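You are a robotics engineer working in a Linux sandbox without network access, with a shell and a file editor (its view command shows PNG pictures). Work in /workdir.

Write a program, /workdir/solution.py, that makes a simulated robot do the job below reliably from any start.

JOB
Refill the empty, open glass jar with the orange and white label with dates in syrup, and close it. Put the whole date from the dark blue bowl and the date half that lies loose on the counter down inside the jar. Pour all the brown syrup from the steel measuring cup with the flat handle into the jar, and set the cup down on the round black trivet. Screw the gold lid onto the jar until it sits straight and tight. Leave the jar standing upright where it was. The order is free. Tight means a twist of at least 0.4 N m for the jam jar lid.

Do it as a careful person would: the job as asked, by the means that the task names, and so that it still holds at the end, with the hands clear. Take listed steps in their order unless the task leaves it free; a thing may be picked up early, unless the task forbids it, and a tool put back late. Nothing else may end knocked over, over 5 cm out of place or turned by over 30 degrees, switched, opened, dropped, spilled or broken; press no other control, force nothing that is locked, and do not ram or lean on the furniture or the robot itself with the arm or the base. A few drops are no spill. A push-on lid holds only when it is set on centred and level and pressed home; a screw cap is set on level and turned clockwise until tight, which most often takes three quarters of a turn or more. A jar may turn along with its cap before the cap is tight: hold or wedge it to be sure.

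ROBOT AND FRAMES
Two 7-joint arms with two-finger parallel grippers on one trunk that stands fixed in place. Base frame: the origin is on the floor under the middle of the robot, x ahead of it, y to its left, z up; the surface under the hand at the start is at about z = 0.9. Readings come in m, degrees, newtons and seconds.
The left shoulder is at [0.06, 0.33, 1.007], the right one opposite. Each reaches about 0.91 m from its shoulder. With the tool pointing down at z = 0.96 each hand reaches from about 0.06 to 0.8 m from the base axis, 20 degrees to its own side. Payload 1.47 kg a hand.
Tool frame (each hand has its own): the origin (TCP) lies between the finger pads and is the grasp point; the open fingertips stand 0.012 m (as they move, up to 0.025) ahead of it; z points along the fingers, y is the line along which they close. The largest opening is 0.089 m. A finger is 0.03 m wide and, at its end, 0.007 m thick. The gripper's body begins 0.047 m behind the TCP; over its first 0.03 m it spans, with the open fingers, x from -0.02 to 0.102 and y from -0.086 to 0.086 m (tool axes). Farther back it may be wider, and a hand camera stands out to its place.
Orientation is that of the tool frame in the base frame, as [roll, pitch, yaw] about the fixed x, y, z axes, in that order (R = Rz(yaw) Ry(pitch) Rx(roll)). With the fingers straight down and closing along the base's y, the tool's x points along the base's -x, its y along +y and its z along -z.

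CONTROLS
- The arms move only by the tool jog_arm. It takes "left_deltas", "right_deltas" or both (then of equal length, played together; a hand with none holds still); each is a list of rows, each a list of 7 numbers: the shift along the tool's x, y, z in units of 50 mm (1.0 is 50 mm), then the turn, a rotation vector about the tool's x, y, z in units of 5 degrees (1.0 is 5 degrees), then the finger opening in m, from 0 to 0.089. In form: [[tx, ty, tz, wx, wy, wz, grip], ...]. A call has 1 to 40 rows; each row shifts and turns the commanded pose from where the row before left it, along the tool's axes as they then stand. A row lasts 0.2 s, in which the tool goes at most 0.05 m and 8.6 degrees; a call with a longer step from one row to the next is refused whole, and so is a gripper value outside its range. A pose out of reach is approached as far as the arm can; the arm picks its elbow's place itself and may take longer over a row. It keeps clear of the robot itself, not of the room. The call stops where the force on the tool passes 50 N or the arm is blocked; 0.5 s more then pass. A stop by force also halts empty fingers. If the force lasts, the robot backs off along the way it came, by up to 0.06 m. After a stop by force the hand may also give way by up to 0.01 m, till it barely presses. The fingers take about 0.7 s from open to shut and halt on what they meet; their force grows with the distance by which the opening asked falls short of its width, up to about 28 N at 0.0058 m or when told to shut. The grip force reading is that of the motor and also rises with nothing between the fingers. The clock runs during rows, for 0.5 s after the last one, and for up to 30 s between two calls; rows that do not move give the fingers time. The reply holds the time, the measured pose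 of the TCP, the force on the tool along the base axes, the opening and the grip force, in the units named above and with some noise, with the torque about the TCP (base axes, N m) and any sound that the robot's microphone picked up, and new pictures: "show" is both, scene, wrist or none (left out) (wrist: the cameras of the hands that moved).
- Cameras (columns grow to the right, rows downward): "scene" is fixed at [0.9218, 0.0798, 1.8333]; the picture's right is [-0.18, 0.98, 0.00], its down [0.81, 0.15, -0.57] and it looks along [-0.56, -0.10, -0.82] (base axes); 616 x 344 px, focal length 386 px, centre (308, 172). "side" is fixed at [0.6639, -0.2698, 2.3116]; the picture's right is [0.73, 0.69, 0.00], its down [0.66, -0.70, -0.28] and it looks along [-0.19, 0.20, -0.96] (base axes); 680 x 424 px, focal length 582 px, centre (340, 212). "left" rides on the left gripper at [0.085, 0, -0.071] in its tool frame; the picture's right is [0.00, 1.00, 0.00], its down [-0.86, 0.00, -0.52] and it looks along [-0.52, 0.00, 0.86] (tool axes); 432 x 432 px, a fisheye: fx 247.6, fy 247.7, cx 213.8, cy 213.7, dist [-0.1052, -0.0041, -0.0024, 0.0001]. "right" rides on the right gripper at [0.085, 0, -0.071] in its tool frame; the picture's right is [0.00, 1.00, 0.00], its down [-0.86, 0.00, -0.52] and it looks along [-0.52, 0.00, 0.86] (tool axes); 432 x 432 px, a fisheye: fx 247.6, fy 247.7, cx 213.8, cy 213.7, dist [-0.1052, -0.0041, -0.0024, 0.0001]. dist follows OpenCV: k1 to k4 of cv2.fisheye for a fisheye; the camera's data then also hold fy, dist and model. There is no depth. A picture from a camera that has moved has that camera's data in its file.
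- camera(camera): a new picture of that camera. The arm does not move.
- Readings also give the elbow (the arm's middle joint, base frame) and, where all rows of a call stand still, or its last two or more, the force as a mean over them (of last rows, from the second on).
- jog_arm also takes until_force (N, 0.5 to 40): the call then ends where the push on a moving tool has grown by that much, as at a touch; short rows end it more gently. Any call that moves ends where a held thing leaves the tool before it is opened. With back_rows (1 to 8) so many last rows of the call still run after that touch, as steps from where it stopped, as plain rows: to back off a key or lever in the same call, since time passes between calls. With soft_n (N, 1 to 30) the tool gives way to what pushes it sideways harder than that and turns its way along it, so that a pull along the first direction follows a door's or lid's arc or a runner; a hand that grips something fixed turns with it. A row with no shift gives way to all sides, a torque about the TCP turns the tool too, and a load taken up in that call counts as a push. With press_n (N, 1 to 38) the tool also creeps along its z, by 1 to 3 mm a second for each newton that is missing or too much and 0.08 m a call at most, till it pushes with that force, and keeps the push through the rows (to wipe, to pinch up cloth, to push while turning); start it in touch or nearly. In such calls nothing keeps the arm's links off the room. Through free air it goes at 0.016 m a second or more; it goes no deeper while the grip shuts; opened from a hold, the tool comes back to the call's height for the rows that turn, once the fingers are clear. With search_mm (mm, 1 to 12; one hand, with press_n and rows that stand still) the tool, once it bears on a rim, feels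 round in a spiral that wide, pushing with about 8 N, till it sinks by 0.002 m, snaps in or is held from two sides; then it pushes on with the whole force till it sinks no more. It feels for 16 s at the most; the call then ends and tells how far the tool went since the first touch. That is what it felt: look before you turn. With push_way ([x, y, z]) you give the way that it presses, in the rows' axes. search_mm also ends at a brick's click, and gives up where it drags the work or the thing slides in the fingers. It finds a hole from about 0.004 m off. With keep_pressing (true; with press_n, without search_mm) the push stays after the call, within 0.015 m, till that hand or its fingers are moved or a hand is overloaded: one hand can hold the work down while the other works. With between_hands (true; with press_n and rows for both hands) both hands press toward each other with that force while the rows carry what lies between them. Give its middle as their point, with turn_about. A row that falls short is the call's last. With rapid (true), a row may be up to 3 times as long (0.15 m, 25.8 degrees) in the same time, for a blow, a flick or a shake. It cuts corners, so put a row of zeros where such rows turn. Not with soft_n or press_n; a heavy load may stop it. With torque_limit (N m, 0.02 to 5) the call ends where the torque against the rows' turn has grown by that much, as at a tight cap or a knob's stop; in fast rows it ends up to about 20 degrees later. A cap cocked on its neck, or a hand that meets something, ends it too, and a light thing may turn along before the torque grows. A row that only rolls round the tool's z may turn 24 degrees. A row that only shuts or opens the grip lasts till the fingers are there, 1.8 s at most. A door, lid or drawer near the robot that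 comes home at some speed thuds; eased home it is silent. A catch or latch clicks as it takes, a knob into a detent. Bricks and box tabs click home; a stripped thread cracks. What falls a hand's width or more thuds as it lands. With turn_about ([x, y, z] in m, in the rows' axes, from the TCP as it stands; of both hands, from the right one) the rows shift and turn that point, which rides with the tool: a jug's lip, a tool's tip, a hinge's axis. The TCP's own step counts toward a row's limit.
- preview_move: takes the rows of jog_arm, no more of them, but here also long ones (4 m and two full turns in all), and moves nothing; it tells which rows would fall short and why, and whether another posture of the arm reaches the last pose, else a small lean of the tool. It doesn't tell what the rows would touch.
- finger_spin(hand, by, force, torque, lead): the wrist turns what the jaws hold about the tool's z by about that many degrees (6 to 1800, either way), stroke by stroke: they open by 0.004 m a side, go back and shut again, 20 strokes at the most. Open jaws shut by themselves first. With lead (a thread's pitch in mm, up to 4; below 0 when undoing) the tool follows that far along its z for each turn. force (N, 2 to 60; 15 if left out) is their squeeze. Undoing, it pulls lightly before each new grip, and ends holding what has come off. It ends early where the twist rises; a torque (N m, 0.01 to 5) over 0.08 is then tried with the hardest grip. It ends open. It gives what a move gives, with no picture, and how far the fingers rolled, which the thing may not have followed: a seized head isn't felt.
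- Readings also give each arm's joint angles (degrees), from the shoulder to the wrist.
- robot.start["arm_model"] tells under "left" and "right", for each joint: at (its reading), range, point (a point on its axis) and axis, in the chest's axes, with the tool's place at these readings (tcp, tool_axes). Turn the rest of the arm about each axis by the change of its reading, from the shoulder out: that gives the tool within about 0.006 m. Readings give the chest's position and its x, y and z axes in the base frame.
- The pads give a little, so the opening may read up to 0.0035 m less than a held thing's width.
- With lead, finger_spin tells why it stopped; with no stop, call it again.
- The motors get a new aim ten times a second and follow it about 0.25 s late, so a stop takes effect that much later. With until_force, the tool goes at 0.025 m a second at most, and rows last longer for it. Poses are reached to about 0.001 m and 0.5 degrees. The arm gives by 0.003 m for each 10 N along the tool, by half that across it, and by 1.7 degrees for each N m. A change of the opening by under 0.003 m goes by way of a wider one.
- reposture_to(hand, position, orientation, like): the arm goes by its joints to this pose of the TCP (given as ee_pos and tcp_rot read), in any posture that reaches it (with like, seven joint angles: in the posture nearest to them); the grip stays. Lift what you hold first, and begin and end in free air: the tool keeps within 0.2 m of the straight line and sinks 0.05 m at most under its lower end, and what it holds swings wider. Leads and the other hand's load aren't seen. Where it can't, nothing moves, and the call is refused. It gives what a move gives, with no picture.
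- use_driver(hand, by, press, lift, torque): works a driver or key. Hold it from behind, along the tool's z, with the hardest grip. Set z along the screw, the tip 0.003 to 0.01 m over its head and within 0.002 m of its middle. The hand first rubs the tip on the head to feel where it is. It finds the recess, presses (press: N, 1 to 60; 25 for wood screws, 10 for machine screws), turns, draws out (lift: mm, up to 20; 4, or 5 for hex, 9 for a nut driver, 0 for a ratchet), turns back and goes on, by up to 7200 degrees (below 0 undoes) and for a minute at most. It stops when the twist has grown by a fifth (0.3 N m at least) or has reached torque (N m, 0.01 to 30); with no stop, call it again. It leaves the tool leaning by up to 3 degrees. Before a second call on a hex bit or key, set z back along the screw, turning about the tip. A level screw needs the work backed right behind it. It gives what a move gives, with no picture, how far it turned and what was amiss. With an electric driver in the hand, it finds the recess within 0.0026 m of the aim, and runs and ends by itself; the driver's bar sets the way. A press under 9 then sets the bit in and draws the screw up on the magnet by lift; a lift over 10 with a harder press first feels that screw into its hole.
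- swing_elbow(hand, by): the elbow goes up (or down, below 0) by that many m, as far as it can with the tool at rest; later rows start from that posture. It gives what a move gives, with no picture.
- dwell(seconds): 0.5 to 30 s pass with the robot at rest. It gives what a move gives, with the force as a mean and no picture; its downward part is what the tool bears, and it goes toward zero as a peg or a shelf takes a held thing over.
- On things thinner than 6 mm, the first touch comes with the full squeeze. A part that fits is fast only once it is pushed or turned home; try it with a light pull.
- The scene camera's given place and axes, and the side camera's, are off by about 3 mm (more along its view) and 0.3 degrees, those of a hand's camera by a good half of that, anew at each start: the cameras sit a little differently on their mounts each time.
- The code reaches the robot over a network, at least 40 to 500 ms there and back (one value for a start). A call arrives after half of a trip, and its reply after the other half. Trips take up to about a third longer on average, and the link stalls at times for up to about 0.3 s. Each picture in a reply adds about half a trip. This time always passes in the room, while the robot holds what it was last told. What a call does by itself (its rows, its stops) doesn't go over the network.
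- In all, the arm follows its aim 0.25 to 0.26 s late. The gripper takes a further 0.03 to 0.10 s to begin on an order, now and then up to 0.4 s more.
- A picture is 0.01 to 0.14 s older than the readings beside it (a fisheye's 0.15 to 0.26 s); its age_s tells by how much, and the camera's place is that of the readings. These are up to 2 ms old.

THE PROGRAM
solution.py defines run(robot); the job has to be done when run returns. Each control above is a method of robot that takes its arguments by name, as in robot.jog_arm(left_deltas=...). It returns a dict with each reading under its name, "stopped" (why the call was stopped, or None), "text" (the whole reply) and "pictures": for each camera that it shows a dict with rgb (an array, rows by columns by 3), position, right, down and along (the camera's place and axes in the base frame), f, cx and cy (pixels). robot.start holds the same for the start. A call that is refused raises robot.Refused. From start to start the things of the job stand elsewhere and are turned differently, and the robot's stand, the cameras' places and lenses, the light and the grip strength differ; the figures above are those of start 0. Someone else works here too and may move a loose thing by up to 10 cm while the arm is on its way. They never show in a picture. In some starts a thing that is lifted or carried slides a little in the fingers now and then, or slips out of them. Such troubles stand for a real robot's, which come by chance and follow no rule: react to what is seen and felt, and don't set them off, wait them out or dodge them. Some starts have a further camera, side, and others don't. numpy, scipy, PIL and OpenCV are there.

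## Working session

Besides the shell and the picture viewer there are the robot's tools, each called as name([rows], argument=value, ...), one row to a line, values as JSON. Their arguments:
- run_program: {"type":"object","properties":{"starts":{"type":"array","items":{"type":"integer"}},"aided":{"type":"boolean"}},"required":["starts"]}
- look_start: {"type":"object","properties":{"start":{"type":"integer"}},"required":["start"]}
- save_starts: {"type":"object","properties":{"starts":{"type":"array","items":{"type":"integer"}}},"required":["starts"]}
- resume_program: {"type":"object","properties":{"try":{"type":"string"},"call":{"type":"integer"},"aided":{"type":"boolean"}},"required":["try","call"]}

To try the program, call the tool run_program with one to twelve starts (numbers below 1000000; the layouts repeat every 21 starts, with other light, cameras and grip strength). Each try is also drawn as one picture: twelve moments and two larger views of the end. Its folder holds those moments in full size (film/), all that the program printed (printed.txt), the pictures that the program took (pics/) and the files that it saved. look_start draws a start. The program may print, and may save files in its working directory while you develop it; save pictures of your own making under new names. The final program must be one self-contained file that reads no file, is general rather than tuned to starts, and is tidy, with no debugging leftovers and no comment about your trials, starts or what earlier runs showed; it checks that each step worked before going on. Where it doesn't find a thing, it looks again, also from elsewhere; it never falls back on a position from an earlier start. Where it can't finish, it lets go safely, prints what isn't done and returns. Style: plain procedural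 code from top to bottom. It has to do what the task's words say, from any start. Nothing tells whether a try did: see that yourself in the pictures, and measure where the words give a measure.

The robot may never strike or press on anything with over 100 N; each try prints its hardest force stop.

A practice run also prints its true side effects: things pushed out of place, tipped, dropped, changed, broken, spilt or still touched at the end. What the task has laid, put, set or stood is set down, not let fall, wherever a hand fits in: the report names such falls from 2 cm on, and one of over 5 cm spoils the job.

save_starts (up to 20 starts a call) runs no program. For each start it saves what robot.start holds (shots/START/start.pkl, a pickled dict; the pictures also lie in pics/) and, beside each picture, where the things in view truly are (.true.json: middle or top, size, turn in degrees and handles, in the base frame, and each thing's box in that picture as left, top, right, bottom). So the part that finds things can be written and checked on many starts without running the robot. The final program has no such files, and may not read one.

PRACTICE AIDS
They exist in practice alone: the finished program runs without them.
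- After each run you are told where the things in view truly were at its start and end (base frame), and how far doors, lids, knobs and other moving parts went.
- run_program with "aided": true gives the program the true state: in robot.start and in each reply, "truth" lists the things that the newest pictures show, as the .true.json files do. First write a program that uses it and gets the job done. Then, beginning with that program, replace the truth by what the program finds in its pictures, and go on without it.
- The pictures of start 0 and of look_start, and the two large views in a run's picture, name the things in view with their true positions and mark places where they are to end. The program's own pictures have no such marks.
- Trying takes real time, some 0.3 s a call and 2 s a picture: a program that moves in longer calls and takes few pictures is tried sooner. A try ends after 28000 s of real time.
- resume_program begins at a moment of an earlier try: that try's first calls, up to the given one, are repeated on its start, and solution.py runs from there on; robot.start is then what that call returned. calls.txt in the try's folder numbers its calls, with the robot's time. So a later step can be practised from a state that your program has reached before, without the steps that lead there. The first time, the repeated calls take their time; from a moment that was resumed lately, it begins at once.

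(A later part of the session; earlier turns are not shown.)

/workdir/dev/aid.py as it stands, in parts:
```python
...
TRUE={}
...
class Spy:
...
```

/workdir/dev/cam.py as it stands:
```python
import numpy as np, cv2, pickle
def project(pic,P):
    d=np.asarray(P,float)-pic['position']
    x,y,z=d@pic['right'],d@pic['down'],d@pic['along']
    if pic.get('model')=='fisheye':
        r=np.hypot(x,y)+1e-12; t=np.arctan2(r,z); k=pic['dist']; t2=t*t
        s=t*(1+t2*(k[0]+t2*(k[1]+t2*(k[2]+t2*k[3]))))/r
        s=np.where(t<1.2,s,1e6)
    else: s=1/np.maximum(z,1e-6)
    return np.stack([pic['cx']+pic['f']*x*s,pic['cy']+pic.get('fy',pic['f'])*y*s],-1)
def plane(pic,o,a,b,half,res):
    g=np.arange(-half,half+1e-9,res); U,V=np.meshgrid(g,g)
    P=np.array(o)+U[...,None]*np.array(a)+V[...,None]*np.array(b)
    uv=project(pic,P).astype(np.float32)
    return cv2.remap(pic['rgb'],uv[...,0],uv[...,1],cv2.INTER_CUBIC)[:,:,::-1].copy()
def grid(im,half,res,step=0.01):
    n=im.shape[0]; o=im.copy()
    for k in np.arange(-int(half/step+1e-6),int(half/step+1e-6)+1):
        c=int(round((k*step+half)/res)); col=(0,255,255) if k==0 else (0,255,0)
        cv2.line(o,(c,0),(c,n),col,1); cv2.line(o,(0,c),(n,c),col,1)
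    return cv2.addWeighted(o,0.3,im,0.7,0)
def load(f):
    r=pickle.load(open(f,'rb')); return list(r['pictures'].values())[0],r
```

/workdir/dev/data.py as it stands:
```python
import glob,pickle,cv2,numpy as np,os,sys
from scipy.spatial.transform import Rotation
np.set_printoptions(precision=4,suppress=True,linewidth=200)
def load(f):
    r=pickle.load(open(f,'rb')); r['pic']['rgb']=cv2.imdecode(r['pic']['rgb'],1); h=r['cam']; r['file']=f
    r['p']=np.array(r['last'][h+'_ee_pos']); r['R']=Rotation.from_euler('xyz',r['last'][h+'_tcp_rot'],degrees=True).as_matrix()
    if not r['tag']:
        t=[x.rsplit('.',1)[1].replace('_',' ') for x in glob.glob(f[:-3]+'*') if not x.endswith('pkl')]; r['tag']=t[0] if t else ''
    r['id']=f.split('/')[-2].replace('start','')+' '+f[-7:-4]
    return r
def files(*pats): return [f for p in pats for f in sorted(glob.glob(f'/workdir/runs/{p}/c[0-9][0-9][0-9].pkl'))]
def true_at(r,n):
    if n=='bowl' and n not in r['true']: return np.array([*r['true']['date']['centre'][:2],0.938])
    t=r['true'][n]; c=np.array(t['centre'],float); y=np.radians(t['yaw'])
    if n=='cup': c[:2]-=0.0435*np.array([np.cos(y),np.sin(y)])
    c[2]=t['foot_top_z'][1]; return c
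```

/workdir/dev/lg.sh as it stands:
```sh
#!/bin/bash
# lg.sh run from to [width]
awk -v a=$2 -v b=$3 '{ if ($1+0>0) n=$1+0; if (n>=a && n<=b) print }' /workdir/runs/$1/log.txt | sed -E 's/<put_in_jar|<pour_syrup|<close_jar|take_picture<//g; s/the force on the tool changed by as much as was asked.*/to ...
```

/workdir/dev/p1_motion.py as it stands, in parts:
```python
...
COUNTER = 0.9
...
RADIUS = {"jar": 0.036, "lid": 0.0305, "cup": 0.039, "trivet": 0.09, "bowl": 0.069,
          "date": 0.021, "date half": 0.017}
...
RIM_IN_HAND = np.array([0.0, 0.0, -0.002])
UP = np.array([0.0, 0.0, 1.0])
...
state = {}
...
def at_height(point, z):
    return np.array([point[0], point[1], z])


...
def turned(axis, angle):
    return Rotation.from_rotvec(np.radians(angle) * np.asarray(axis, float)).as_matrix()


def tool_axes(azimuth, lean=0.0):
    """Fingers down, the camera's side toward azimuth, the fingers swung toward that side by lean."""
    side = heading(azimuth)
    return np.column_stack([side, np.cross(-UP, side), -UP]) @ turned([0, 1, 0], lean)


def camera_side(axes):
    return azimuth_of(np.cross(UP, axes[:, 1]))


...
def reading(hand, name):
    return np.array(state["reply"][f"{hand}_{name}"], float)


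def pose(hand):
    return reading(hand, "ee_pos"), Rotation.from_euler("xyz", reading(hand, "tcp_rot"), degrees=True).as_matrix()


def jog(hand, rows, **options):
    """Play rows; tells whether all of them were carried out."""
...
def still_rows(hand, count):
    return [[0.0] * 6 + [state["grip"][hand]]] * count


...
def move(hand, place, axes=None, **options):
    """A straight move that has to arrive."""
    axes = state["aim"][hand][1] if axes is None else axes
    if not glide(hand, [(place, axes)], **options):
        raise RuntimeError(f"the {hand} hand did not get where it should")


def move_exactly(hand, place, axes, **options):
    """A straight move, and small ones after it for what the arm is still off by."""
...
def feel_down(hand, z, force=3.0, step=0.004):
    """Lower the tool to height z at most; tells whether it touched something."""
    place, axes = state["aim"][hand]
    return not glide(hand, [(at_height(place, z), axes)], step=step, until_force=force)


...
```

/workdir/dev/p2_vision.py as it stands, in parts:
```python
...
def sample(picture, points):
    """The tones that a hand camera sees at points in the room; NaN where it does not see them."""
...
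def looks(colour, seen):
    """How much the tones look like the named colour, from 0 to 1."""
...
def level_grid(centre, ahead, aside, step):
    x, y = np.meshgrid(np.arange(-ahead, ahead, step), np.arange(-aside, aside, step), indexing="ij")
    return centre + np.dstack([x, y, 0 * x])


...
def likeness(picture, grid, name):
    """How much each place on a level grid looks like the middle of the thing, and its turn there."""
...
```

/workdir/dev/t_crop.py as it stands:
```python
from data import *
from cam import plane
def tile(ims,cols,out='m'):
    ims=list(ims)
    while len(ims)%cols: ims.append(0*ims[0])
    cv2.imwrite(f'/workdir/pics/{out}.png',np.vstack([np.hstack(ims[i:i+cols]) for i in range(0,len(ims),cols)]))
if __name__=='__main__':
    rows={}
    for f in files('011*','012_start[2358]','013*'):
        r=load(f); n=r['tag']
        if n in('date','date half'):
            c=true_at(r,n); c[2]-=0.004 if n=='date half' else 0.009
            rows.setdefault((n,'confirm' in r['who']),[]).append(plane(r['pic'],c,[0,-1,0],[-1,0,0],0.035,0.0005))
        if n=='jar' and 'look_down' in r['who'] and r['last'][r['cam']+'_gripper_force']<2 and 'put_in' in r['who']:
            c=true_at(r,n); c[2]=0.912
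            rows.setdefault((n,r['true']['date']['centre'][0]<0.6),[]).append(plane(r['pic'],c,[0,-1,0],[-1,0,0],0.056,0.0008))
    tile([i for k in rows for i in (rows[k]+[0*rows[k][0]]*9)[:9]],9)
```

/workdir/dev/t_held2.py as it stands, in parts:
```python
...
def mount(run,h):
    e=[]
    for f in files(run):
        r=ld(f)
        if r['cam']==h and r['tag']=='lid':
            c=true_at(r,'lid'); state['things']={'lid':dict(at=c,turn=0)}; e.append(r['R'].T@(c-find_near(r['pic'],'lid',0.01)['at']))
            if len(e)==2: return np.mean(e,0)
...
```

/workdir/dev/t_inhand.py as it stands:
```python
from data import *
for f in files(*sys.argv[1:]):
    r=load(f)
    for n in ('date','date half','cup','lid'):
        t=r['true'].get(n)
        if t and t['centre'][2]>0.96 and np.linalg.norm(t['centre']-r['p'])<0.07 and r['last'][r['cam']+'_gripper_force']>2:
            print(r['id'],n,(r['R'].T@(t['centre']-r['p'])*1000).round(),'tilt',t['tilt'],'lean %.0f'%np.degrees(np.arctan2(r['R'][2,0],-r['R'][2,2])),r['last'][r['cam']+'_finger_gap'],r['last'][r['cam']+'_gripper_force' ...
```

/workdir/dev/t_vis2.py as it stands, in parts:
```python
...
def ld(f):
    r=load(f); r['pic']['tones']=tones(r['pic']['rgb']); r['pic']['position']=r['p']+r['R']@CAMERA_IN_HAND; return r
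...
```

View /workdir/pics/m.png

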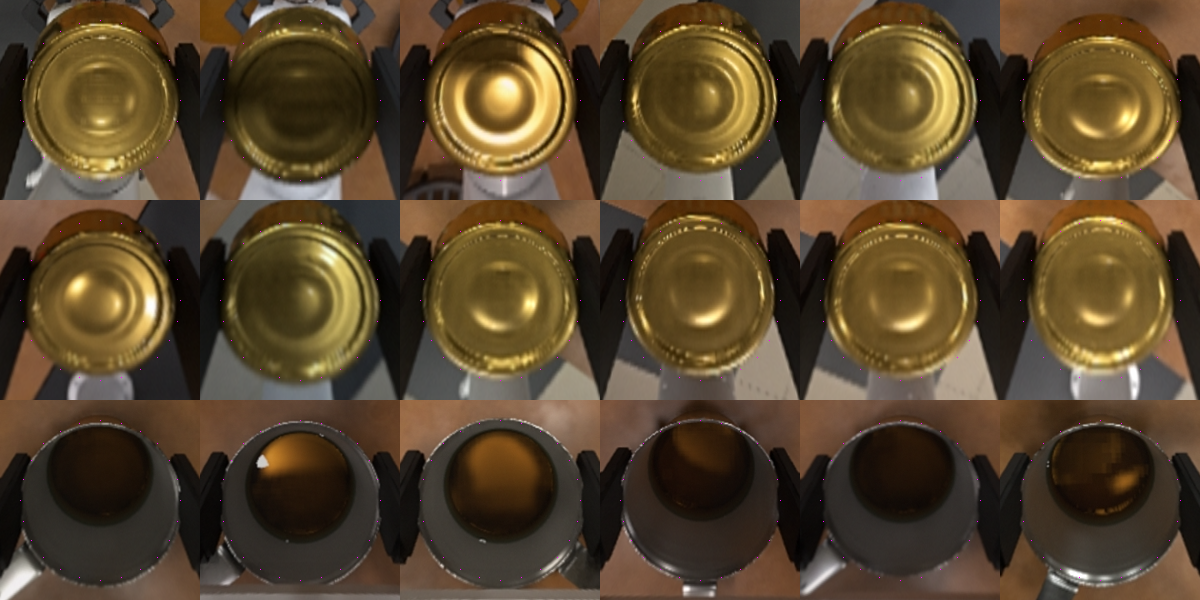

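```bash
cd /workdir/dev; python3 t_inhand.py '013*' '014*' | grep cup | awk '{k=$1; if(k!=p){printf "\n%s ",k; p=k}; $1="";$2="";$3=""; printf "%s;",$0}' | sed -E 's/ +/ /g; s/0\.07[0-9]+ [0-9.]+//g; s/tilt //g; s/lean //g; s/\. / /g' ; echo; cat base.py | head -40; ./lg.sh 013_start1 136 146 150; grep -n "^13[5-9]" ../runs/013_start1/calls.txt | cut -c1-100
```

```text
013_1 [-36 -32 13.] 0 20 ; [-35 -32 13.] 0 20 ; [-35 -33 13.] 35 -15 ; [-36 -33 13.] 55 -35 ; [-34 -33 14.] 76 -60 ; [-34 -32 14.] 109 -92 ; [-34 -32 14.] 109 -92 ; [-34 -33 15.] 3 20 ; [-34 -33 15.] 3 20 ;
013_4 [-38 -33 3.] 0 35 ; [-39 -33 3.] 0 35 ; [-38 -33 3.] 35 0 ; [-38 -33 3.] 55 -20 ; [-39 -33 3.] 79 -45 ; [-39 -33 3.] 112 -77 ; [-39 -33 3.] 112 -77 ; [-39 -33 3.] 0 35 ; [-38 -32 5.] 3 35 ;
013_6 [-38 33 3.] 0 35 ; [-39 32 3.] 0 35 ; [-38 32 3.] 35 -0 ; [-39 33 3.] 55 -20 ; [-38 33 3.] 80 -45 ; [-39 33 3.] 112 -77 ; [-39 33 3.] 112 -77 ; [-39 32 2.] 0 35 ; [-39 33 2.] 0 35 ;
013_7 [-50 -1 7.] 0 20 ; [-49 -1 7.] 0 20 ; [-50 -0 8.] 35 -15 ; [-50 -0 7.] 55 -35 ; [-50 -0 8.] 80 -60 ; [-50 -0 7.] 112 -92 ; [-50 -0 7.] 112 -92 ; [-50 -0 7.] 0 20 ; [-50 -1 7.] 0 20 ;
014_1030 [-35 -33 13.] 0 20 ; [-34 -32 13.] 0 20 ; [-35 -32 13.] 35 -15 ; [-35 -32 13.] 55 -35 ; [-35 -32 14.] 80 -60 ; [-32 -33 15.] 107 -92 ; [-32 -33 14.] 107 -92 ; [-30 -33 16.] 8 20 ; [-31 -33 16.] 8 20 ;
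014_2047 [-47 -18 9.] 0 20 ; [-46 -17 13.] 9 20 ; [-46 -17 13.] 27 -15 ; [-46 -17 12.] 47 -35 ; [-46 -18 13.] 71 -60 ; [-46 -17 13.] 103 -92 ; [-46 -17 13.] 103 -92 ; [-46 -18 13.] 9 20 ; [-45 -17 13.] 9 20 ;
014_23 [-46 -18 8.] 0 20 ; [-46 -18 7.] 0 20 ; [-45 -18 8.] 35 -15 ; [-46 -19 7.] 55 -35 ; [-44 -18 10.] 76 -60 ; [-44 -18 10.] 108 -92 ; [-44 -18 10.] 108 -92 ; [-45 -18 10.] 4 20 ; [-44 -18 10.] 4 20 ;
014_3011 [-51 -0 -2.] 4 35 ; [-51 -1 -1.] 5 35 ; [-52 -0 -1.] 29 -0 ; [-51 -0 -2.] 49 -20 ; [-51 -0 -1.] 74 -45 ; [-51 -0 -1.] 106 -77 ; [-51 -0 -1.] 106 -77 ; [-50 -1 0.] 8 35 ; [-50 -1 0.] 8 35 ;
014_4045 [-46 17 9.] 0 20 ; [-46 18 9.] 0 20 ; [-46 19 10.] 35 -15 ; [-46 19 10.] 55 -35 ; [-45 18 10.] 80 -60 ; [-46 18 9.] 112 -92 ; [-46 18 9.] 112 -92 ; [-45 18 9.] 0 20 ; [-46 18 9.] 0 20 ;
014_5012 [-36 -32 13.] 0 20 ; [-36 -32 12.] 0 20 ; [-36 -32 12.] 35 -15 ; [-36 -32 12.] 55 -35 ; [-36 -33 12.] 80 -60 ; [-36 -32 12.] 112 -92 ; [-36 -32 12.] 112 -92 ; [-36 -33 12.] 0 20 ; [-35 -33 13.] 0 20 ;
import numpy as np, cv2, pickle
from scipy.spatial.transform import Rotation as Rot
S={}
def keep(r):
    S['last']={**S.get('last',{}),**r}
    return r
def pose(h):
    r=S['last']; return np.array(r[h+'_ee_pos'],float), Rot.from_euler('xyz',r[h+'_tcp_rot'],degrees=True).as_matrix()
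def unit(v): v=np.array(v,float); return v/np.linalg.norm(v)
def frame(z,x):
    z=unit(z); x=np.array(x,float); x=unit(x-z*(x@z)); return np.column_stack([x,np.cross(z,x),z])
def head(a): return np.array([np.cos(np.radians(a)),np.sin(np.radians(a)),0.])
def down(az,lean=0):
    # camera side towards az; lean>0: fingers point towards camera side
    return frame([0,0,-1],head(az))@Rot.from_euler('y',lean,degrees=True).as_matrix()
def rows(h,poses,grip=None,step=0.04,turn=8.0):
    p,R=S[h+'c']; out=[]
    g=S[h+'g'] if grip is None else grip
    for q,Q in poses:
        q=np.array(q,float); w=Rot.from_matrix(R.T@Q).as_rotvec()
        n=max(1,int(np.ceil(max(np.linalg.norm(q-p)/step,np.degrees(np.linalg.norm(w))/turn))))
        d=(q-p)/n; dR=Rot.from_rotvec(w/n).as_matrix()
        for i in range(n):
            out.append([*map(float,R.T@d/0.05),*map(float,np.degrees(w/n)/5),float(g)]); R=R@dR
        p=q
    return out
def brief(h,r,tag=''):
    print(tag,h,'t',r['time_s'],'p',r[h+'_ee_pos'],'r',r[h+'_tcp_rot'],'F',r[h+'_contact_force'],'T',r[h+'_torque'],'gap',r[h+'_finger_gap'],r[h+'_gripper_force'],' | '.join(l[:170] for l in r['text'].split('\n') if not l.startswith(('time_s','left_','right_','chest','right joints','left joints','stops so'))))
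def path(h,poses,grip=None,step=0.04,turn=8.0,tag='',**kw):
    rw=rows(h,poses,grip,step,turn)
    if grip is not None: S[h+'g']=grip
    for i in range(0,len(rw),40):
        r=keep(S['robot'].jog_arm(**{h+'_deltas':rw[i:i+40]},**kw))
        if r['stopped']: break
    S[h+'c']=(np.array(poses[-1][0],float),poses[-1][1])
    if r['stopped'] or 'out of reach' in r['text'] or 'press_n' in kw or 'soft_n' in kw:
        S[h+'c']=pose(h)
    brief(h,r,tag)
    return r
def move(h,p,R=None,**kw):
136 camera left look_down 
      # lid [0.276, 0.048, 1.06] -77.0 0
137 camera left measure_held_lid 
138 move l t226.6 p[0.3278 -0.0203 1.0747] r[-180.0 0.2 -52.5] F[0 0 -0] T[-0.02 -0.01 -0.01] g0.06 23.1 q[51 -7 2 107 0 80 -0]  
139 move<move_exactly l t228.2 p[0.3282 -0.0203 1.0345] r[-180.0 0.1 -52.5] F[-0 -0 -0] T[0.00 0.00 0.00] g0.06 22.6 q[50 -7 2 114 0 74 -0]  
140 camera left close_jar 
      # lid [0.328, -0.02, 1.019] -77.0 0
141 feel_down l t231.1 p[0.3277 -0.0201 1.0181] r[-180.0 0.1 -52.5] F[0 -1 0] T[-0.06 -0.03 0.00] g0.06 22.6 q[50 -7 2 116 0 71 -0] stopped in row 11 
142 set_grip l t232.5 p[0.3278 -0.0201 1.0181] r[-180.0 0.1 -52.5] F[0 0 -0] T[0.01 0.00 0.01] g0.0724 0.0 q[50 -7 2 116 0 71 -0]  
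143 rise l t234.0 p[0.3278 -0.0198 1.0750] r[-180.0 0.1 -52.5] F[-1 -0 0] T[0.03 0.04 -0.01] g0.0724 0.1 q[50 -7 2 107 0 80 -0]  
144 swing<travel<camera_over<look_down l t235.2 p[0.2760 0.0472 1.0746] r[-180.0 0.0 -52.5] F[-0 -0 -0] T[-0.03 0.02 -0.02] g0.0724 0.0 q[49 -24 2 122
145 camera_over<look_down l t236.2 p[0.2762 0.0472 1.0746] r[-180.0 0.1 -52.5] F[0 -0 1] T[-0.03 -0.01 -0.02] g0.0724 0.0 q[49 -24 2 122 1 82 -1]  
146 camera left look_down 
      # lid [0.328, -0.02, 1.002] -77.0 0
135:135 224.8 s jog_arm
136:136 224.9 s camera
137:137 225.1 s camera
138:138 226.6 s jog_arm
139:139 228.2 s jog_arm
```

```bash
cd /workdir/dev; cat >> p2_vision.py <<'E'


def find_held(picture, name, top, axes):
    """The shift and the tilt between the pads by which a held round thing is off the pose it should have."""
    grid = level_grid(np.zeros(3), RADIUS[name] + 0.014, RADIUS[name] + 0.006, 0.001)
    fits = []
    for tilt in range(-20, 21, 2):
        for depth in np.arange(-0.008, 0.0081, 0.002):
            plane = axes @ turned([0, 1, 0], tilt)
            view = {**picture, "position": (picture["position"] - top) @ plane,
                    **{axis: picture[axis] @ plane for axis in ("right", "down", "along")}}
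            score = np.nan_to_num(likeness(view, grid + depth * UP, name)[0])
            fits.append((score.max(), plane @ (grid.reshape(-1, 3)[score.argmax()] + depth * UP), tilt))
    return max(fits, key=lambda fit: fit[0])
E
cat > t_held3.py <<'E'
from t_held2 import *
M={}; lean0={}
for f in files('011*','012*','013*','014*'):
    r=ld(f); run=f.split('/')[-2]
    for n,tag in (('lid','measure_held_lid'),('cup','measure_held_cup')):
      if tag in r['who'] and (n=='lid' or run>'013'):
        if (run,r['cam']) not in M: M[run,r['cam']]=mount(run,r['cam'])
        r['pic']['position']+=r['R']@M[run,r['cam']]; t0=time.time()
        if n=='lid': top=r['p']+r['R']@[0,0,0.008]; A=r['R']; tr=(A.T@(r['true']['lid']['centre']-top)*1000-[0,0,7]).round()
        else:
            lean=np.degrees(np.arctan2(r['R'][2,0],-r['R'][2,2])); l0=lean0.setdefault(run,lean); top=r['p']+r['R']@RIM_IN_HAND; A=r['R']@turned([0,1,0],-l0); tr=round(l0-lean)
            if tr in(35,55,80): continue
        s,sh,t=find_held(r['pic'],n,top,A); print(r['id'],n,round(s,2),(A.T@sh*1000).round(),t,'true',tr,r['true'][n]['tilt'])
print(time.time()-t0)
E
python3 t_held3.py | sort -k3,3 -s | awk '{printf "%s%s", $0, (NR%2?"   |   ":"\n")}'
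```

```text
1.2277607917785645   |   013_1 094 cup 0.63 [-1.  0. -0.] 0 true 0 0
013_1 096 cup 0.66 [-2.  0. -0.] 0 true 0 0   |   013_1 106 cup 0.47 [-1.  0.  0.] 2 true 112 109
013_1 108 cup 0.47 [-1.  0.  0.] 2 true 112 109   |   013_1 110 cup 0.48 [-1.  0.  0.] 2 true 0 3
013_4 096 cup 0.57 [1. 1. 2.] -16 true 0 0   |   013_4 098 cup 0.6 [1. 1. 2.] -16 true 0 0
013_4 108 cup 0.46 [-1.  1. -0.] -2 true 112 112   |   013_4 110 cup 0.47 [-1.  1. -0.] -2 true 112 112
013_4 112 cup 0.57 [2. 0. 3.] -20 true 0 0   |   013_6 102 cup 0.58 [0. 0. 0.] -18 true 0 0
013_6 104 cup 0.61 [-3.  0. -2.] -4 true 0 0   |   013_6 114 cup 0.5 [-3.  1. -2.] -2 true 112 112
013_6 116 cup 0.5 [-3.  1. -2.] -2 true 112 112   |   013_6 118 cup 0.57 [-1.  0. -0.] -12 true 0 0
013_7 092 cup 0.59 [-3.  0.  2.] -2 true 0 0   |   013_7 094 cup 0.62 [-2.  0.  2.] -4 true 0 0
013_7 104 cup 0.48 [-1.  0.  2.] -4 true 112 112   |   013_7 106 cup 0.48 [-1.  0.  2.] -4 true 112 112
013_7 108 cup 0.56 [-1.  0.  2.] -6 true 0 0   |   014_1030 159 cup 0.57 [0. 1. 2.] 0 true 0 0
014_1030 161 cup 0.64 [0. 1. 2.] 0 true 0 0   |   014_1030 171 cup 0.44 [ 1.  0. -0.] 4 true 112 107
014_1030 173 cup 0.44 [ 1.  0. -0.] 4 true 112 107   |   014_1030 175 cup 0.46 [ 1.  0. -0.] 6 true 0 8
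014_2047 164 cup 0.58 [-2.  0. -2.] 0 true 0 0   |   014_2047 166 cup 0.62 [-2.  0. -0.] -4 true 0 0
014_2047 176 cup 0.45 [-5.  1. -3.] 8 true 112 103   |   014_2047 178 cup 0.45 [-5.  1. -3.] 8 true 112 103
014_2047 180 cup 0.55 [-3.  1. -4.] 6 true 0 9   |   014_23 165 cup 0.6 [-2.  1. -2.] -2 true 0 0
014_23 167 cup 0.63 [-2.  1. -2.] -2 true 0 0   |   014_23 177 cup 0.5 [-3.  0. -4.] 6 true 112 108
014_23 179 cup 0.5 [-3.  0. -4.] 6 true 112 108   |   014_23 181 cup 0.6 [-1.  0. -4.] 4 true -1 4
014_3011 164 cup 0.55 [1. 0. 4.] 6 true 0 0   |   014_3011 166 cup 0.56 [5. 0. 4.] -20 true 0 4
014_3011 176 cup 0.5 [0. 0. 2.] 4 true 112 106   |   014_3011 178 cup 0.49 [0. 0. 2.] 4 true 112 106
014_3011 180 cup 0.57 [0. 0. 2.] 4 true 0 8   |   014_4045 161 cup 0.59 [-0.  1.  2.] -4 true 0 0
014_4045 163 cup 0.64 [0. 1. 0.] 0 true 0 0   |   014_4045 173 cup 0.48 [ 0.  0. -0.] 2 true 112 112
014_4045 175 cup 0.49 [ 0.  1. -0.] 2 true 112 112   |   014_4045 177 cup 0.58 [0. 1. 0.] 0 true 0 0
014_5012 160 cup 0.58 [0. 1. 4.] 0 true 0 0   |   014_5012 162 cup 0.64 [0. 0. 4.] 0 true 0 0
014_5012 172 cup 0.47 [0. 1. 4.] 0 true 112 112   |   014_5012 174 cup 0.46 [0. 1. 4.] 0 true 112 112
014_5012 176 cup 0.62 [1. 1. 4.] -2 true 0 0   |   011_0 145 lid 0.71 [-4.  1. -4.] 2 true [ 1.  0. -4.] 3
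012_3 141 lid 0.69 [-4.  1.  6.] -2 true [-0. -0.  2.] 0   |   012_4 148 lid 0.61 [1. 1. 6.] -10 true [ 1. -0.  2.] 0
012_7 143 lid 0.74 [2. 1. 8.] -10 true [1. 0. 2.] 0   |   013_1 137 lid 0.75 [-3.  1.  4.] 0 true [-0. -0.  0.] 0
013_4 141 lid 0.75 [-6.  2.  6.] -2 true [ 0.  0. -1.] 0   |   013_6 144 lid 0.73 [-2. -0.  2.] 0 true [ 1. -0.  0.] 0
013_7 136 lid 0.72 [-6.  1.  8.] -2 true [1. 0. 0.] 0   |   014_1030 237 lid 0.75 [-2.  2. -0.] 0 true [ 1. -0. -0.] 1
014_2047 237 lid 0.71 [-4. -0.  4.] 0 true [-0. -0.  0.] 0   |   014_3011 238 lid 0.71 [-3.  1.  6.] 2 true [0. 0. 0.] 0
014_4045 234 lid 0.69 [-3. -0.  2.] 0 true [ 1. -0. -3.] 1   |   014_5012 231 lid 0.66 [-2. -0.  8.] 0 true [-0.  0.  0.] 0
```

```bash
cd /workdir/dev; python3 - <<'E'
s=open('p2_vision.py').read()
open('p2_vision.py','w').write(s[:s.index('\n\ndef find_held')])
E
cat > e8.py <<'E'
def run(robot):
    robot=Spy(robot); h='left'
    state.update(robot=robot, reply=robot.start, things={}, grip={h:0.0}); state['aim']={h:pose(h)}
    c=np.array([0.3282,-0.0203,1.030]); R=tool_axes(camera_side(pose(h)[1]))
    for tilt,ax,offs in ((0,0,np.arange(-3,3.1,0.5)),(0,1,np.arange(-2,2.1,0.5)),(6,0,np.arange(-3,3.1,1))):
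        for o in offs:
            move_exactly(h,c+o/1000*R[:,ax]+UP*tilt*0.0005,R@turned([0,1,0],tilt),step=0.005)
            feel_down(h,1.012,force=3,step=0.002); p=pose(h)[0]; T=R.T@reading(h,'torque'); F=R.T@reading(h,'contact_force')
            print(tilt,ax,o,(R.T@(p-c)*1000).round(1),F.round(1),T.round(2))
            move(h,at_height(p,1.032),step=0.005)
        robot.camera(camera=h); print(TRUE['jar']['centre'],TRUE['lid']['tilt'])
E
cat p1_motion.py aid.py e8.py > ../solution.py
```

```text
(no output)
```

resume_program(try="013_start1", call=139, aided=true)

```text
start 1: the program ran to its end; ended at 359 s after 100 calls; force stops 0; side effects: jam jar/cap is still touched; picture: runs/016_start1/film.png
truly, at the start (base frame, m): date middle [0.743, -0.108, 0.916], turned -90.0 degrees; orange marmalade jar middle [0.328, -0.02, 0.951], turned -32.0 degrees; date half middle [0.489, -0.144, 0.906], turned 143.0 degrees; measuring cup middle [0.418, -0.363, 0.926], turned -158.0 degrees; trivet middle [0.43, 0.148, 0.909], turned 3.0 degrees; jam jar lid middle [0.39, -0.15, 0.907], turned -90.0 degrees
truly, at the end (base frame, m): date middle [0.32, -0.009, 0.922], turned -96.0 degrees; orange marmalade jar middle [0.327, -0.019, 0.951], turned -32.0 degrees; date half middle [0.345, -0.015, 0.921], turned 115.0 degrees; measuring cup middle [0.406, 0.184, 0.944], turned 125.0 degrees; trivet middle [0.43, 0.148, 0.909], turned 3.0 degrees; jam jar lid middle [0.331, -0.024, 1.017], turned -77.0 degrees; date bowl middle [0.744, -0.108, 0.919], turned -90.0 degrees
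truly, parts that move: pressure key slides from 0 (shut) to 2 (open) mm: -0 at the start, -0 to -0 on the way, -0 at the end; steam key slides from 0 (shut) to 2 (open) mm: -0 at the start, -0 to -0 on the way, -0 at the end; stop key slides from 0 (shut) to 2 (open) mm: -0 at the start, -0 to -0 on the way, -0 at the end; simmer key slides from 0 (shut) to 2 (open) mm: -0 at the start, -0 to -0 on the way, -0 at the end; minutes dial turns from 0 (shut) to 270 (open) degrees: 0 at the start, 0 to 0 on the way, 0 at the end; warm key slides from 0 (shut) to 2 (open) mm: -0 at the start, -0 to -0 on the way, -0 at the end; start key slides from 0 (shut) to 2 (open) mm: -0 at the start, -0 to -0 on the way, -0 at the end; top left drawer unit drawer slides from 0 (shut) to 475 (open) mm: 0 at the start, 0 to 0 on the way, 0 at the end
0 0 -3.0 [-2.3 -0.4  4.6] [-0.3  0.  -0.9] [0.01 0.02 0.  ]
0 0 -2.5 [-3.1  0.4  4.6] [-0.2 -0.1 -0.9] [ 0.02  0.02 -0.03]
0 0 -2.0 [-2.  -0.2  4.5] [ 0.2 -0.4  0.4] [-0.    0.04  0.01]
0 0 -1.5 [-1.2 -0.6 11.9] [-0.8 -0.2  0. ] [0.04 0.01 0.02]
0 0 -1.0 [-0.5  0.2  4.6] [ 1.2  1.3 -0.9] [0. 0. 0.]
0 0 -0.5 [-0.6 -0.3  4.8] [-0.4 -0.7 -0.5] [0.01 0.02 0.  ]
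0 0 0.0 [-0.3  0.7  4.8] [0.3 0.3 0.1] [-0.04 -0.    0.01]
0 0 0.5 [0.9 0.2 4.6] [-0.4 -0.4 -0.8] [-0.01 -0.02 -0.01]
0 0 1.0 [1.1 0.2 4.5] [-1.5  0.6 -1. ] [ 0.01 -0.02 -0.03]
0 0 1.5 [ 1.1 -0.1  4.7] [-1.  -0.5 -0.8] [-0.02  0.03  0.02]
0 0 2.0 [ 2.2 -0.4  4.7] [-0.8 -0.1 -1.4] [-0.01 -0.01  0.01]
0 0 2.5 [2.2 0.3 4.6] [ 0.3 -0.1  0. ] [ 0.   -0.04  0.  ]
0 0 3.0 [3.6 0.5 4.7] [ 0.1 -0.6 -0.8] [0.   0.01 0.02]
[0.327, -0.019, 0.951] 1
0 1 -2.0 [-0.1 -2.2  4.6] [ 0.4  0.8 -0.4] [-0.02  0.01  0.  ]
0 1 -1.5 [ 0.5 -1.4  4.7] [-0.6 -0.3 -0.9] [-0.04  0.01 -0.01]
0 1 -1.0 [ 0.7 -1.1  4.8] [ 1.1  0.7 -0.6] [-0.    0.02  0.  ]
0 1 -0.5 [ 0.1 -0.   4.5] [ 0.8  0.8 -0.1] [0.03 0.03 0.03]
0 1 0.0 [0.  0.3 4.8] [ 0.6 -0.  -0.5] [ 0.01 -0.03  0.  ]
0 1 0.5 [0.3 0.4 5. ] [ 0.1 -0.5 -0.7] [0. 0. 0.]
0 1 1.0 [0.2 1.3 4.6] [-0.1 -0.1  0.1] [-0.03 -0.01 -0.01]
0 1 1.5 [0.3 1.6 4.7] [ 0.2 -0.5  0. ] [ 0.03 -0.   -0.02]
0 1 2.0 [-0.3  2.8  4.5] [-0.2 -0.3 -0.7] [ 0.01  0.01 -0.01]
[0.327, -0.019, 0.951] 0
6 0 -3.0 [-2.6 -0.1  1.9] [-0.3 -1.  -0.1] [ 0.03 -0.03  0.  ]
6 0 -2.0 [-1.6  0.   2. ] [-0.6  0.2 -0.8] [0.02 0.   0.03]
6 0 -1.0 [-0.4  0.4  1.8] [ 0.4  0.8 -1.4] [0.   0.01 0.02]
6 0 0.0 [ 0.3 -0.   2. ] [-0.1 -0.4 -1.1] [ 0.   -0.04 -0.01]
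6 0 1.0 [0.9 0.6 2.3] [-0.1  1.1 -0.1] [-0.   -0.01 -0.03]
6 0 2.0 [1.8 0.1 2.8] [ 0.8 -0.4 -1.2] [-0.   -0.01  0.03]
6 0 3.0 [ 2.8 -0.2  2.6] [0.7 0.9 0.2] [ 0.01 -0.    0.  ]
[0.327, -0.019, 0.951] 4
```

```bash
cd /workdir/runs; grep seat 01[1-4]*/printed.txt | tr '\n' ' '; for r in 013_start4 013_start6 013_start7 014_start1030 014_start2047 014_start3011 014_start4045 014_start5012; do echo $r; awk '/measure_held_lid/{f=1} f&&/#/{print} f&&/feel_down/{print substr($0,1,70)} /hold_jar/{if(f)exit}' $r/log.txt | tr -s ' ' | tr '\n' ';'; echo; done; cd ../dev; ./lg.sh 016_start1 8 22 110
```

```text
013_start1/printed.txt:seat 9.973521082762282e-05 013_start4/printed.txt:seat -0.0001998704235501858 013_start6/printed.txt:seat -0.00039875081044193905 013_start7/printed.txt:seat 0.00020107216314046994 014_start1030/printed.txt:seat 0.0003993122074597011 014_start2047/printed.txt:seat -0.0003987190303638144 014_start3011/printed.txt:seat -0.00040017735670905275 014_start4045/printed.txt:seat 0.0036986766271889238 014_start5012/printed.txt:seat -0.0006995226023998047 013_start4
 # lid [0.299, 0.024, 1.019] -85.0 0;146 feel_down<close_jar l t283.3 p[0.2982 0.0247 1.0172] r[180.0 0.1 -; # date [0.31, 0.014, 0.914] -137.0 0; # date half [0.297, 0.039, 0.91] -63.0 0; # lid [0.298, 0.025, 1.002] -85.0 0;
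013_start6
 # lid [0.457, 0.025, 1.019] -123.0 0;149 feel_down<close_jar r t230.7 p[0.4566 0.0246 1.0178] r[179.9 0.0 4; # lid [0.458, 0.025, 1.002] -123.0 0;
013_start7
 # lid [0.355, -0.206, 1.018] 146.0 0;141 feel_down<close_jar l t281.1 p[0.3550 -0.2050 1.0175] r[-180.0 0.2; # lid [0.356, -0.205, 1.002] 146.0 0;
014_start1030
 # lid [0.328, -0.02, 1.018] -124.0 1;241 feel_down<close_jar l t357.6 p[0.3275 -0.0195 1.0170] r[-179.8 0.1; # date [0.325, -0.013, 0.912] -101.0 155; # lid [0.328, -0.02, 1.002] -124.0 0;
014_start2047
 # lid [0.469, -0.033, 1.019] 137.0 0;242 feel_down<close_jar r t419.1 p[0.4692 -0.0335 1.0177] r[179.9 0.0 ; # lid [0.469, -0.034, 1.002] 137.0 0;
014_start3011
 # lid [0.432, -0.188, 1.019] -167.0 0;243 feel_down<close_jar r t392.9 p[0.4313 -0.1875 1.0176] r[179.9 0.0 ; # lid [0.431, -0.188, 1.002] -164.0 0;
014_start4045
 # lid [0.466, -0.157, 1.022] 177.0 1;239 feel_down<close_jar r t408.5 p[0.4663 -0.1586 1.0189] r[179.9 0.0 ; # lid [0.466, -0.157, 1.002] 176.0 0;
014_start5012
 # lid [0.526, 0.001, 1.019] 38.0 0;235 feel_down<close_jar r t330.3 p[0.5258 0.0008 1.0174] r[-179.9 0.1 ; # date [0.517, 0.005, 0.914] 9.0 112; # lid [0.526, 0.001, 1.002] 38.0 0;
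8 feel_down l t239.5 p[0.3271 -0.0186 1.0255] r[-180.0 -0.1 -52.5] F[0 0 -0] T[-0.03 -0.02 -0.01] g0.0599 22.6
9 move l t240.7 p[0.3268 -0.0181 1.0315] r[-180.0 -0.1 -52.5] F[0 -0 0] T[0.00 -0.03 -0.04] g0.0599 22.4 q[50 
10 move<move_exactly l t241.9 p[0.3264 -0.0192 1.0294] r[179.8 0.3 -52.5] F[0 -1 -0] T[0.01 -0.02 0.02] g0.059
11 move<move_exactly l t243.2 p[0.3275 -0.0195 1.0294] r[179.8 0.3 -52.5] F[-0 -0 -0] T[0.02 -0.04 0.04] g0.05
12 feel_down l t245.5 p[0.3280 -0.0190 1.0181] r[179.8 0.3 -52.5] F[-0 1 0] T[0.02 -0.04 -0.02] g0.0599 22.7 q
13 move l t246.9 p[0.3279 -0.0190 1.0322] r[179.8 0.3 -52.5] F[0 -0 -1] T[-0.01 0.02 -0.01] g0.0599 22.1 q[50 
14 move<move_exactly l t248.1 p[0.3273 -0.0196 1.0300] r[-180.0 -0.1 -52.5] F[-0 -1 -0] T[-0.01 0.01 -0.03] g0
15 feel_down l t249.7 p[0.3277 -0.0200 1.0254] r[-180.0 -0.1 -52.5] F[-0 -2 1] T[0.00 0.00 0.00] g0.0599 22.5 
16 move l t250.9 p[0.3274 -0.0197 1.0324] r[-180.0 -0.1 -52.5] F[0 -0 -1] T[0.03 0.03 0.02] g0.0599 22.7 q[50 
17 move<move_exactly l t252.1 p[0.3274 -0.0196 1.0301] r[-180.0 -0.1 -52.5] F[-1 0 0] T[0.00 -0.02 0.00] g0.05
18 feel_down l t253.7 p[0.3281 -0.0196 1.0252] r[-180.0 -0.1 -52.5] F[0 1 0] T[-0.01 -0.02 0.00] g0.0599 22.8 
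19 move l t254.9 p[0.3283 -0.0193 1.0315] r[-180.0 -0.1 -52.5] F[-1 -0 0] T[-0.01 -0.01 -0.03] g0.0599 22.7 q[
20 move<move_exactly l t256.1 p[0.3278 -0.0203 1.0303] r[-180.0 -0.1 -52.5] F[1 0 -1] T[0.04 0.00 -0.02] g0.05
21 feel_down l t257.8 p[0.3275 -0.0205 1.0252] r[-180.0 -0.1 -52.5] F[-0 -0 -0] T[-0.02 0.03 -0.01] g0.0599 22
22 move l t259.0 p[0.3275 -0.0205 1.0323] r[-180.0 -0.1 -52.5] F[-0 -1 0] T[-0.02 -0.01 0.02] g0.0599 22.7 q[4
```

```bash
cd /workdir/dev; cat > e8.py <<'E'
def run(robot):
    robot=Spy(robot); h='left'
    state.update(robot=robot, reply=robot.start, things={}, grip={h:0.0}); state['aim']={h:pose(h)}
    R=tool_axes(camera_side(pose(h)[1]))
    for tilt,o,n in ((0,(2,0),3),(0,(-3.5,1),3),(0,(0,2),8),(0,(3,-2),8),(3,(2,0),3),(6,(2,0),3),(6,(0,0),8),(-6,(-3,0),8)):
        robot.camera(camera=h); c=at_height(TRUE['jar']['centre'],1.034)
        move_exactly(h,c+R@[*o,0]/1000,R@turned([0,1,0],tilt),step=0.005)
        feel_down(h,1.012,force=2,step=0.002); p=pose(h)[0]
        jog(h,still_rows(h,2),press_n=n,search_mm=5); q=pose(h)[0]; robot.camera(camera=h)
        print(tilt,o,n,(R.T@(p-c)*1000).round(1),(R.T@(q-c)*1000).round(1),TRUE['jar']['centre'],TRUE['jar']['tilt'],TRUE['lid']['centre'],TRUE['lid']['tilt'])
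        move(h,at_height(q,1.036),step=0.005)
E
cat p1_motion.py aid.py e8.py > ../solution.py
```

```text
(no output)
```

resume_program(try="013_start1", call=139, aided=true)

```text
start 1: the program ran to its end; ended at 365 s after 52 calls; force stops 0; side effects: jam jar/cap is still touched; picture: runs/017_start1/film.png
truly, at the start (base frame, m): date middle [0.743, -0.108, 0.916], turned -90.0 degrees; orange marmalade jar middle [0.328, -0.02, 0.951], turned -32.0 degrees; date half middle [0.489, -0.144, 0.906], turned 143.0 degrees; measuring cup middle [0.418, -0.363, 0.926], turned -158.0 degrees; trivet middle [0.43, 0.148, 0.909], turned 3.0 degrees; jam jar lid middle [0.39, -0.15, 0.907], turned -90.0 degrees
truly, at the end (base frame, m): orange marmalade jar middle [0.338, -0.007, 0.953], turned -34.0 degrees; measuring cup middle [0.406, 0.184, 0.944], turned 125.0 degrees; trivet middle [0.43, 0.148, 0.909], turned 3.0 degrees; jam jar lid middle [0.327, -0.001, 1.016], turned -79.0 degrees; date bowl middle [0.744, -0.108, 0.919], turned -90.0 degrees
0 (2, 0) 3 [ 2.5 -0.3  8.6] [ 0.9 -1.  16. ] [0.329, -0.02, 0.951] 0 [0.33, -0.02, 1.002] 0
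0 (-3.5, 1) 3 [-3.3  1.1  8.5] [-2.  -1.7 16.1] [0.329, -0.017, 0.952] 0 [0.329, -0.017, 1.003] 0
0 (0, 2) 8 [0.9 1.8 8.6] [-3.2 -1.4 15.5] [0.327, -0.012, 0.952] 2 [0.328, -0.014, 1.003] 2
0 (3, -2) 8 [ 3.3 -1.4  8.4] [ 7.  -5.1  9.2] [0.328, -0.008, 0.952] 1 [0.332, -0.012, 1.01] 4
3 (2, 0) 3 [ 2.5 -0.1  8.5] [ 0.1  0.6 15.9] [0.328, -0.007, 0.952] 1 [0.328, -0.008, 1.003] 1
6 (2, 0) 3 [ 2.3 -0.1  8. ] [ 1.4 -2.5 16.4] [0.332, -0.006, 0.952] 0 [0.332, -0.006, 1.003] 0
6 (0, 0) 8 [-0.5  0.2  8.4] [-1.2  0.2 11.5] [0.333, -0.005, 0.953] 3 [0.332, -0.005, 1.008] 5
-6 (-3, 0) 8 [-3.1 -0.4  2.9] [-6.6  3.6  4.4] [0.338, -0.007, 0.953] 3 [0.327, -0.002, 1.015] 16
```

```bash
cd /workdir/runs; grep -E "^[0-9]+  l" 017_start1/log.txt | sed -E 's/ r\[[^]]*\]//; s/ q\[[^]]*\]//' | cut -c1-330
```

```text
4  l t236.4 p[0.3294 -0.0201 1.0180] F[0 0 0] T[-0.01 -0.02 -0.01] g0.0599 23.0 the left tool went since the first touch: [-0.0005, 0.002, -0.0074] | stopped in row 2 (left hand): it sank and bears again, or is held from two sides; the commanded pose is now the measured one 
10  l t247.0 p[0.3291 -0.0174 1.0179] F[-0 -1 1] T[-0.03 -0.07 0.02] g0.0599 22.5 the left tool went since the first touch: [0.0027, 0.0011, -0.0074] | stopped in row 2 (left hand): it sank and bears again, or is held from two sides; the commanded pose is now the measured one 
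16  l t269.0 p[0.3282 -0.0136 1.0185] F[-1 0 1] T[-0.07 -0.08 0.00] g0.0599 22.4 the left tool went since the first touch: [0.0006, 0.0052, -0.0067] | stopped in row 2 (left hand): it sank and bears again, or is held from two sides; the commanded pose is now the measured one 
22  l t291.5 p[0.3323 -0.0115 1.0248] F[-2 1 8] T[-0.03 0.33 -0.07] g0.0599 22.3 the left tool went since the first touch: [0.0051, 0.0, -0.0001] 
30  l t303.7 p[0.3276 -0.0074 1.0181] F[1 1 2] T[-0.03 -0.02 0.03] g0.0599 22.2 the left tool went since the first touch: [-0.0022, 0.0019, -0.0073] | stopped in row 2 (left hand): it sank and bears again, or is held from two sides; the commanded pose is now the measured one 
36  l t317.0 p[0.3308 -0.0046 1.0176] F[-0 -1 1] T[-0.01 -0.05 0.02] g0.0599 22.6 the left tool went since the first touch: [0.0012, 0.0023, -0.0084] | stopped in row 2 (left hand): it sank and bears again, or is held from two sides; the commanded pose is now the measured one 
42  l t339.4 p[0.3311 -0.0042 1.0225] F[2 0 8] T[0.22 -0.02 -0.03] g0.0599 23.2 the left tool went since the first touch: [-0.0006, 0.0008, -0.0028] 
50  l t363.4 p[0.3281 -0.0030 1.0296] F[1 1 8] T[-0.12 -0.05 0.00] g0.0599 22.6 the left tool went since the first touch: [-0.0047, 0.0, -0.0007] 
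```

```bash
cd /workdir/dev
cat >> p2_vision.py <<'E'


def find_heights(pictures):
    """How high things stand all over the counter: a place is free where a camera sees bare wood through it."""
    grid = level_grid(np.array([0.55, 0.0, COUNTER]), 0.45, 0.75, 0.01)
    levels = np.arange(0, 0.23, 0.02)
    points = grid + levels[:, None, None, None] * UP
    free = np.zeros(points.shape[:-1], bool)
    for picture in pictures:
        seen = sample(picture, points)
        wood = np.median(seen[0][looks("brown", seen[0]) > 0.5], axis=0)
        free |= (np.abs(seen - wood) < [0.5, 0.16, 0.2]).all(-1)
    return grid, np.where(free.any(0), levels[free.argmax(0)], levels[-1])
E
cat > t_height.py <<'E'
from t_vis2 import *
from t_crop import tile
ims=[]
for run in sorted({f.split('/')[-2] for f in files(*sys.argv[1:])}):
    rs=[r for r in map(ld,files(run)[:6])]
    g,h=find_heights([r['pic'] for r in rs]); im=cv2.applyColorMap((h/0.22*255).astype(np.uint8),cv2.COLORMAP_JET); im[h==0]=0
    ims.append(cv2.resize(im[::-1,::-1],None,fx=2.5,fy=2.5,interpolation=cv2.INTER_NEAREST))
tile(ims[:9],3)
E
python3 t_height.py '015*'; grep -n pinch_gently ../runs/013_start1/log.txt | cut -c1-130;  grep -h pinch_gently ../runs/01[34]*/log.txt | grep -o "g0\.[0-9]* [0-9.]*" | tr '\n' ';'
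```

```text
43:36 set_grip<pinch_gently<put_in_jar l t54.9 p[0.4893 -0.1446 0.9251] r[180.0 0.0 -36.8] F[-0 1 2] T[0.00 -0.03 0.01] g0.0276 0.
44:37 set_grip<pinch_gently<put_in_jar l t56.3 p[0.4894 -0.1447 0.9253] r[180.0 0.0 -36.8] F[0 0 2] T[0.03 0.05 0.03] g0.0241 1.1 
45:38 set_grip<pinch_gently<put_in_jar l t57.7 p[0.4887 -0.1443 0.9252] r[180.0 0.0 -36.8] F[0 0 2] T[-0.02 0.02 0.01] g0.0237 6.0
74:64 set_grip<pinch_gently<put_in_jar r t97.5 p[0.7398 -0.1087 0.9331] r[174.5 -1.7 90.2] F[-1 -0 -0] T[0.00 0.04 -0.01] g0.0287 
75:65 set_grip<pinch_gently<put_in_jar r t98.7 p[0.7401 -0.1088 0.9331] r[174.5 -1.7 90.2] F[-1 -0 1] T[-0.01 -0.01 0.03] g0.0253 
76:66 set_grip<pinch_gently<put_in_jar r t99.9 p[0.7402 -0.1088 0.9332] r[174.5 -1.7 90.2] F[-1 -1 1] T[-0.02 -0.01 0.02] g0.0237 
77:67 set_grip<pinch_gently<put_in_jar r t101.3 p[0.7402 -0.1088 0.9332] r[174.5 -1.7 90.2] F[1 -1 -0] T[-0.02 0.01 -0.01] g0.0236
g0.0276 0.0;g0.0241 1.1;g0.0237 6.0;g0.0287 0.0;g0.0253 0.1;g0.0237 4.9;g0.0236 5.7;g0.0277 0.0;g0.0247 1.0;g0.0235 6.0;g0.0233 8.5;g0.0281 0.0;g0.0244 2.9;g0.0236 8.0;g0.0281 0.1;g0.0244 1.8;g0.0237 6.0;g0.0285 0.0;g0.0256 0.2;g0.0239 5.2;g0.0238 9.0;g0.0282 0.1;g0.0254 1.0;g0.0231 18.5;g0.0231 8.6;g0.0282 0.4;g0.0245 2.2;g0.0241 5.9;g0.0274 0.4;g0.0243 1.9;g0.0236 5.2;g0.0279 0.0;g0.0247 0.2;g0.0234 5.9;g0.0229 9.8;g0.0279 0.0;g0.0243 0.1;g0.0226 5.6;g0.0222 8.2;g0.0284 0.1;g0.0254 0.3;g0.0239 3.4;g0.0239 6.4;g0.028 0.1;g0.0244 0.7;g0.0231 4.5;g0.0231 6.8;g0.028 0.0;g0.0251 0.3;g0.0245 3.2;g0.0278 0.0;g0.0244 1.4;g0.0237 6.1;g0.0285 0.5;g0.0255 0.3;g0.0241 4.0;g0.0236 6.7;g0.0284 0.0;g0.0249 0.5;g0.0241 5.8;g0.0285 0.0;g0.0256 0.2;g0.0223 0.0;g0.0211 4.8;g0.0209 7.7;g0.0282 0.3;g0.0249 0.7;g0.0234 4.6;g0.0234 6.6;g0.0278 0.6;g0.0243 1.1;g0.0235 5.3;g0.0274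 0.1;g0.0248 2.3;g0.0243 4.6;g0.0276 0.0;g0.0245 0.0;g0.0203 0.0;g0.0184 3.3;g0.018 5.9;g0.0276 0.1;g0.0245 1.1;g0.0234 5.1;g0.0234 6.3;g0.0282 0.4;g0.0246 1.5;g0.0236 5.1;g0.0283 0.1;g0.025 1.2;g0.0239 5.0;g0.0236 5.4;g0.028 0.4;g0.0245 0.3;g0.0236 5.9;g0.0276 0.0;g0.0249 0.5;g0.0238 3.9;g0.0282 0.1;g0.0251 0.0;g0.0242 3.7;g0.0284 0.0;g0.026 0.3;g0.0232 1.8;g0.023 6.0;
```

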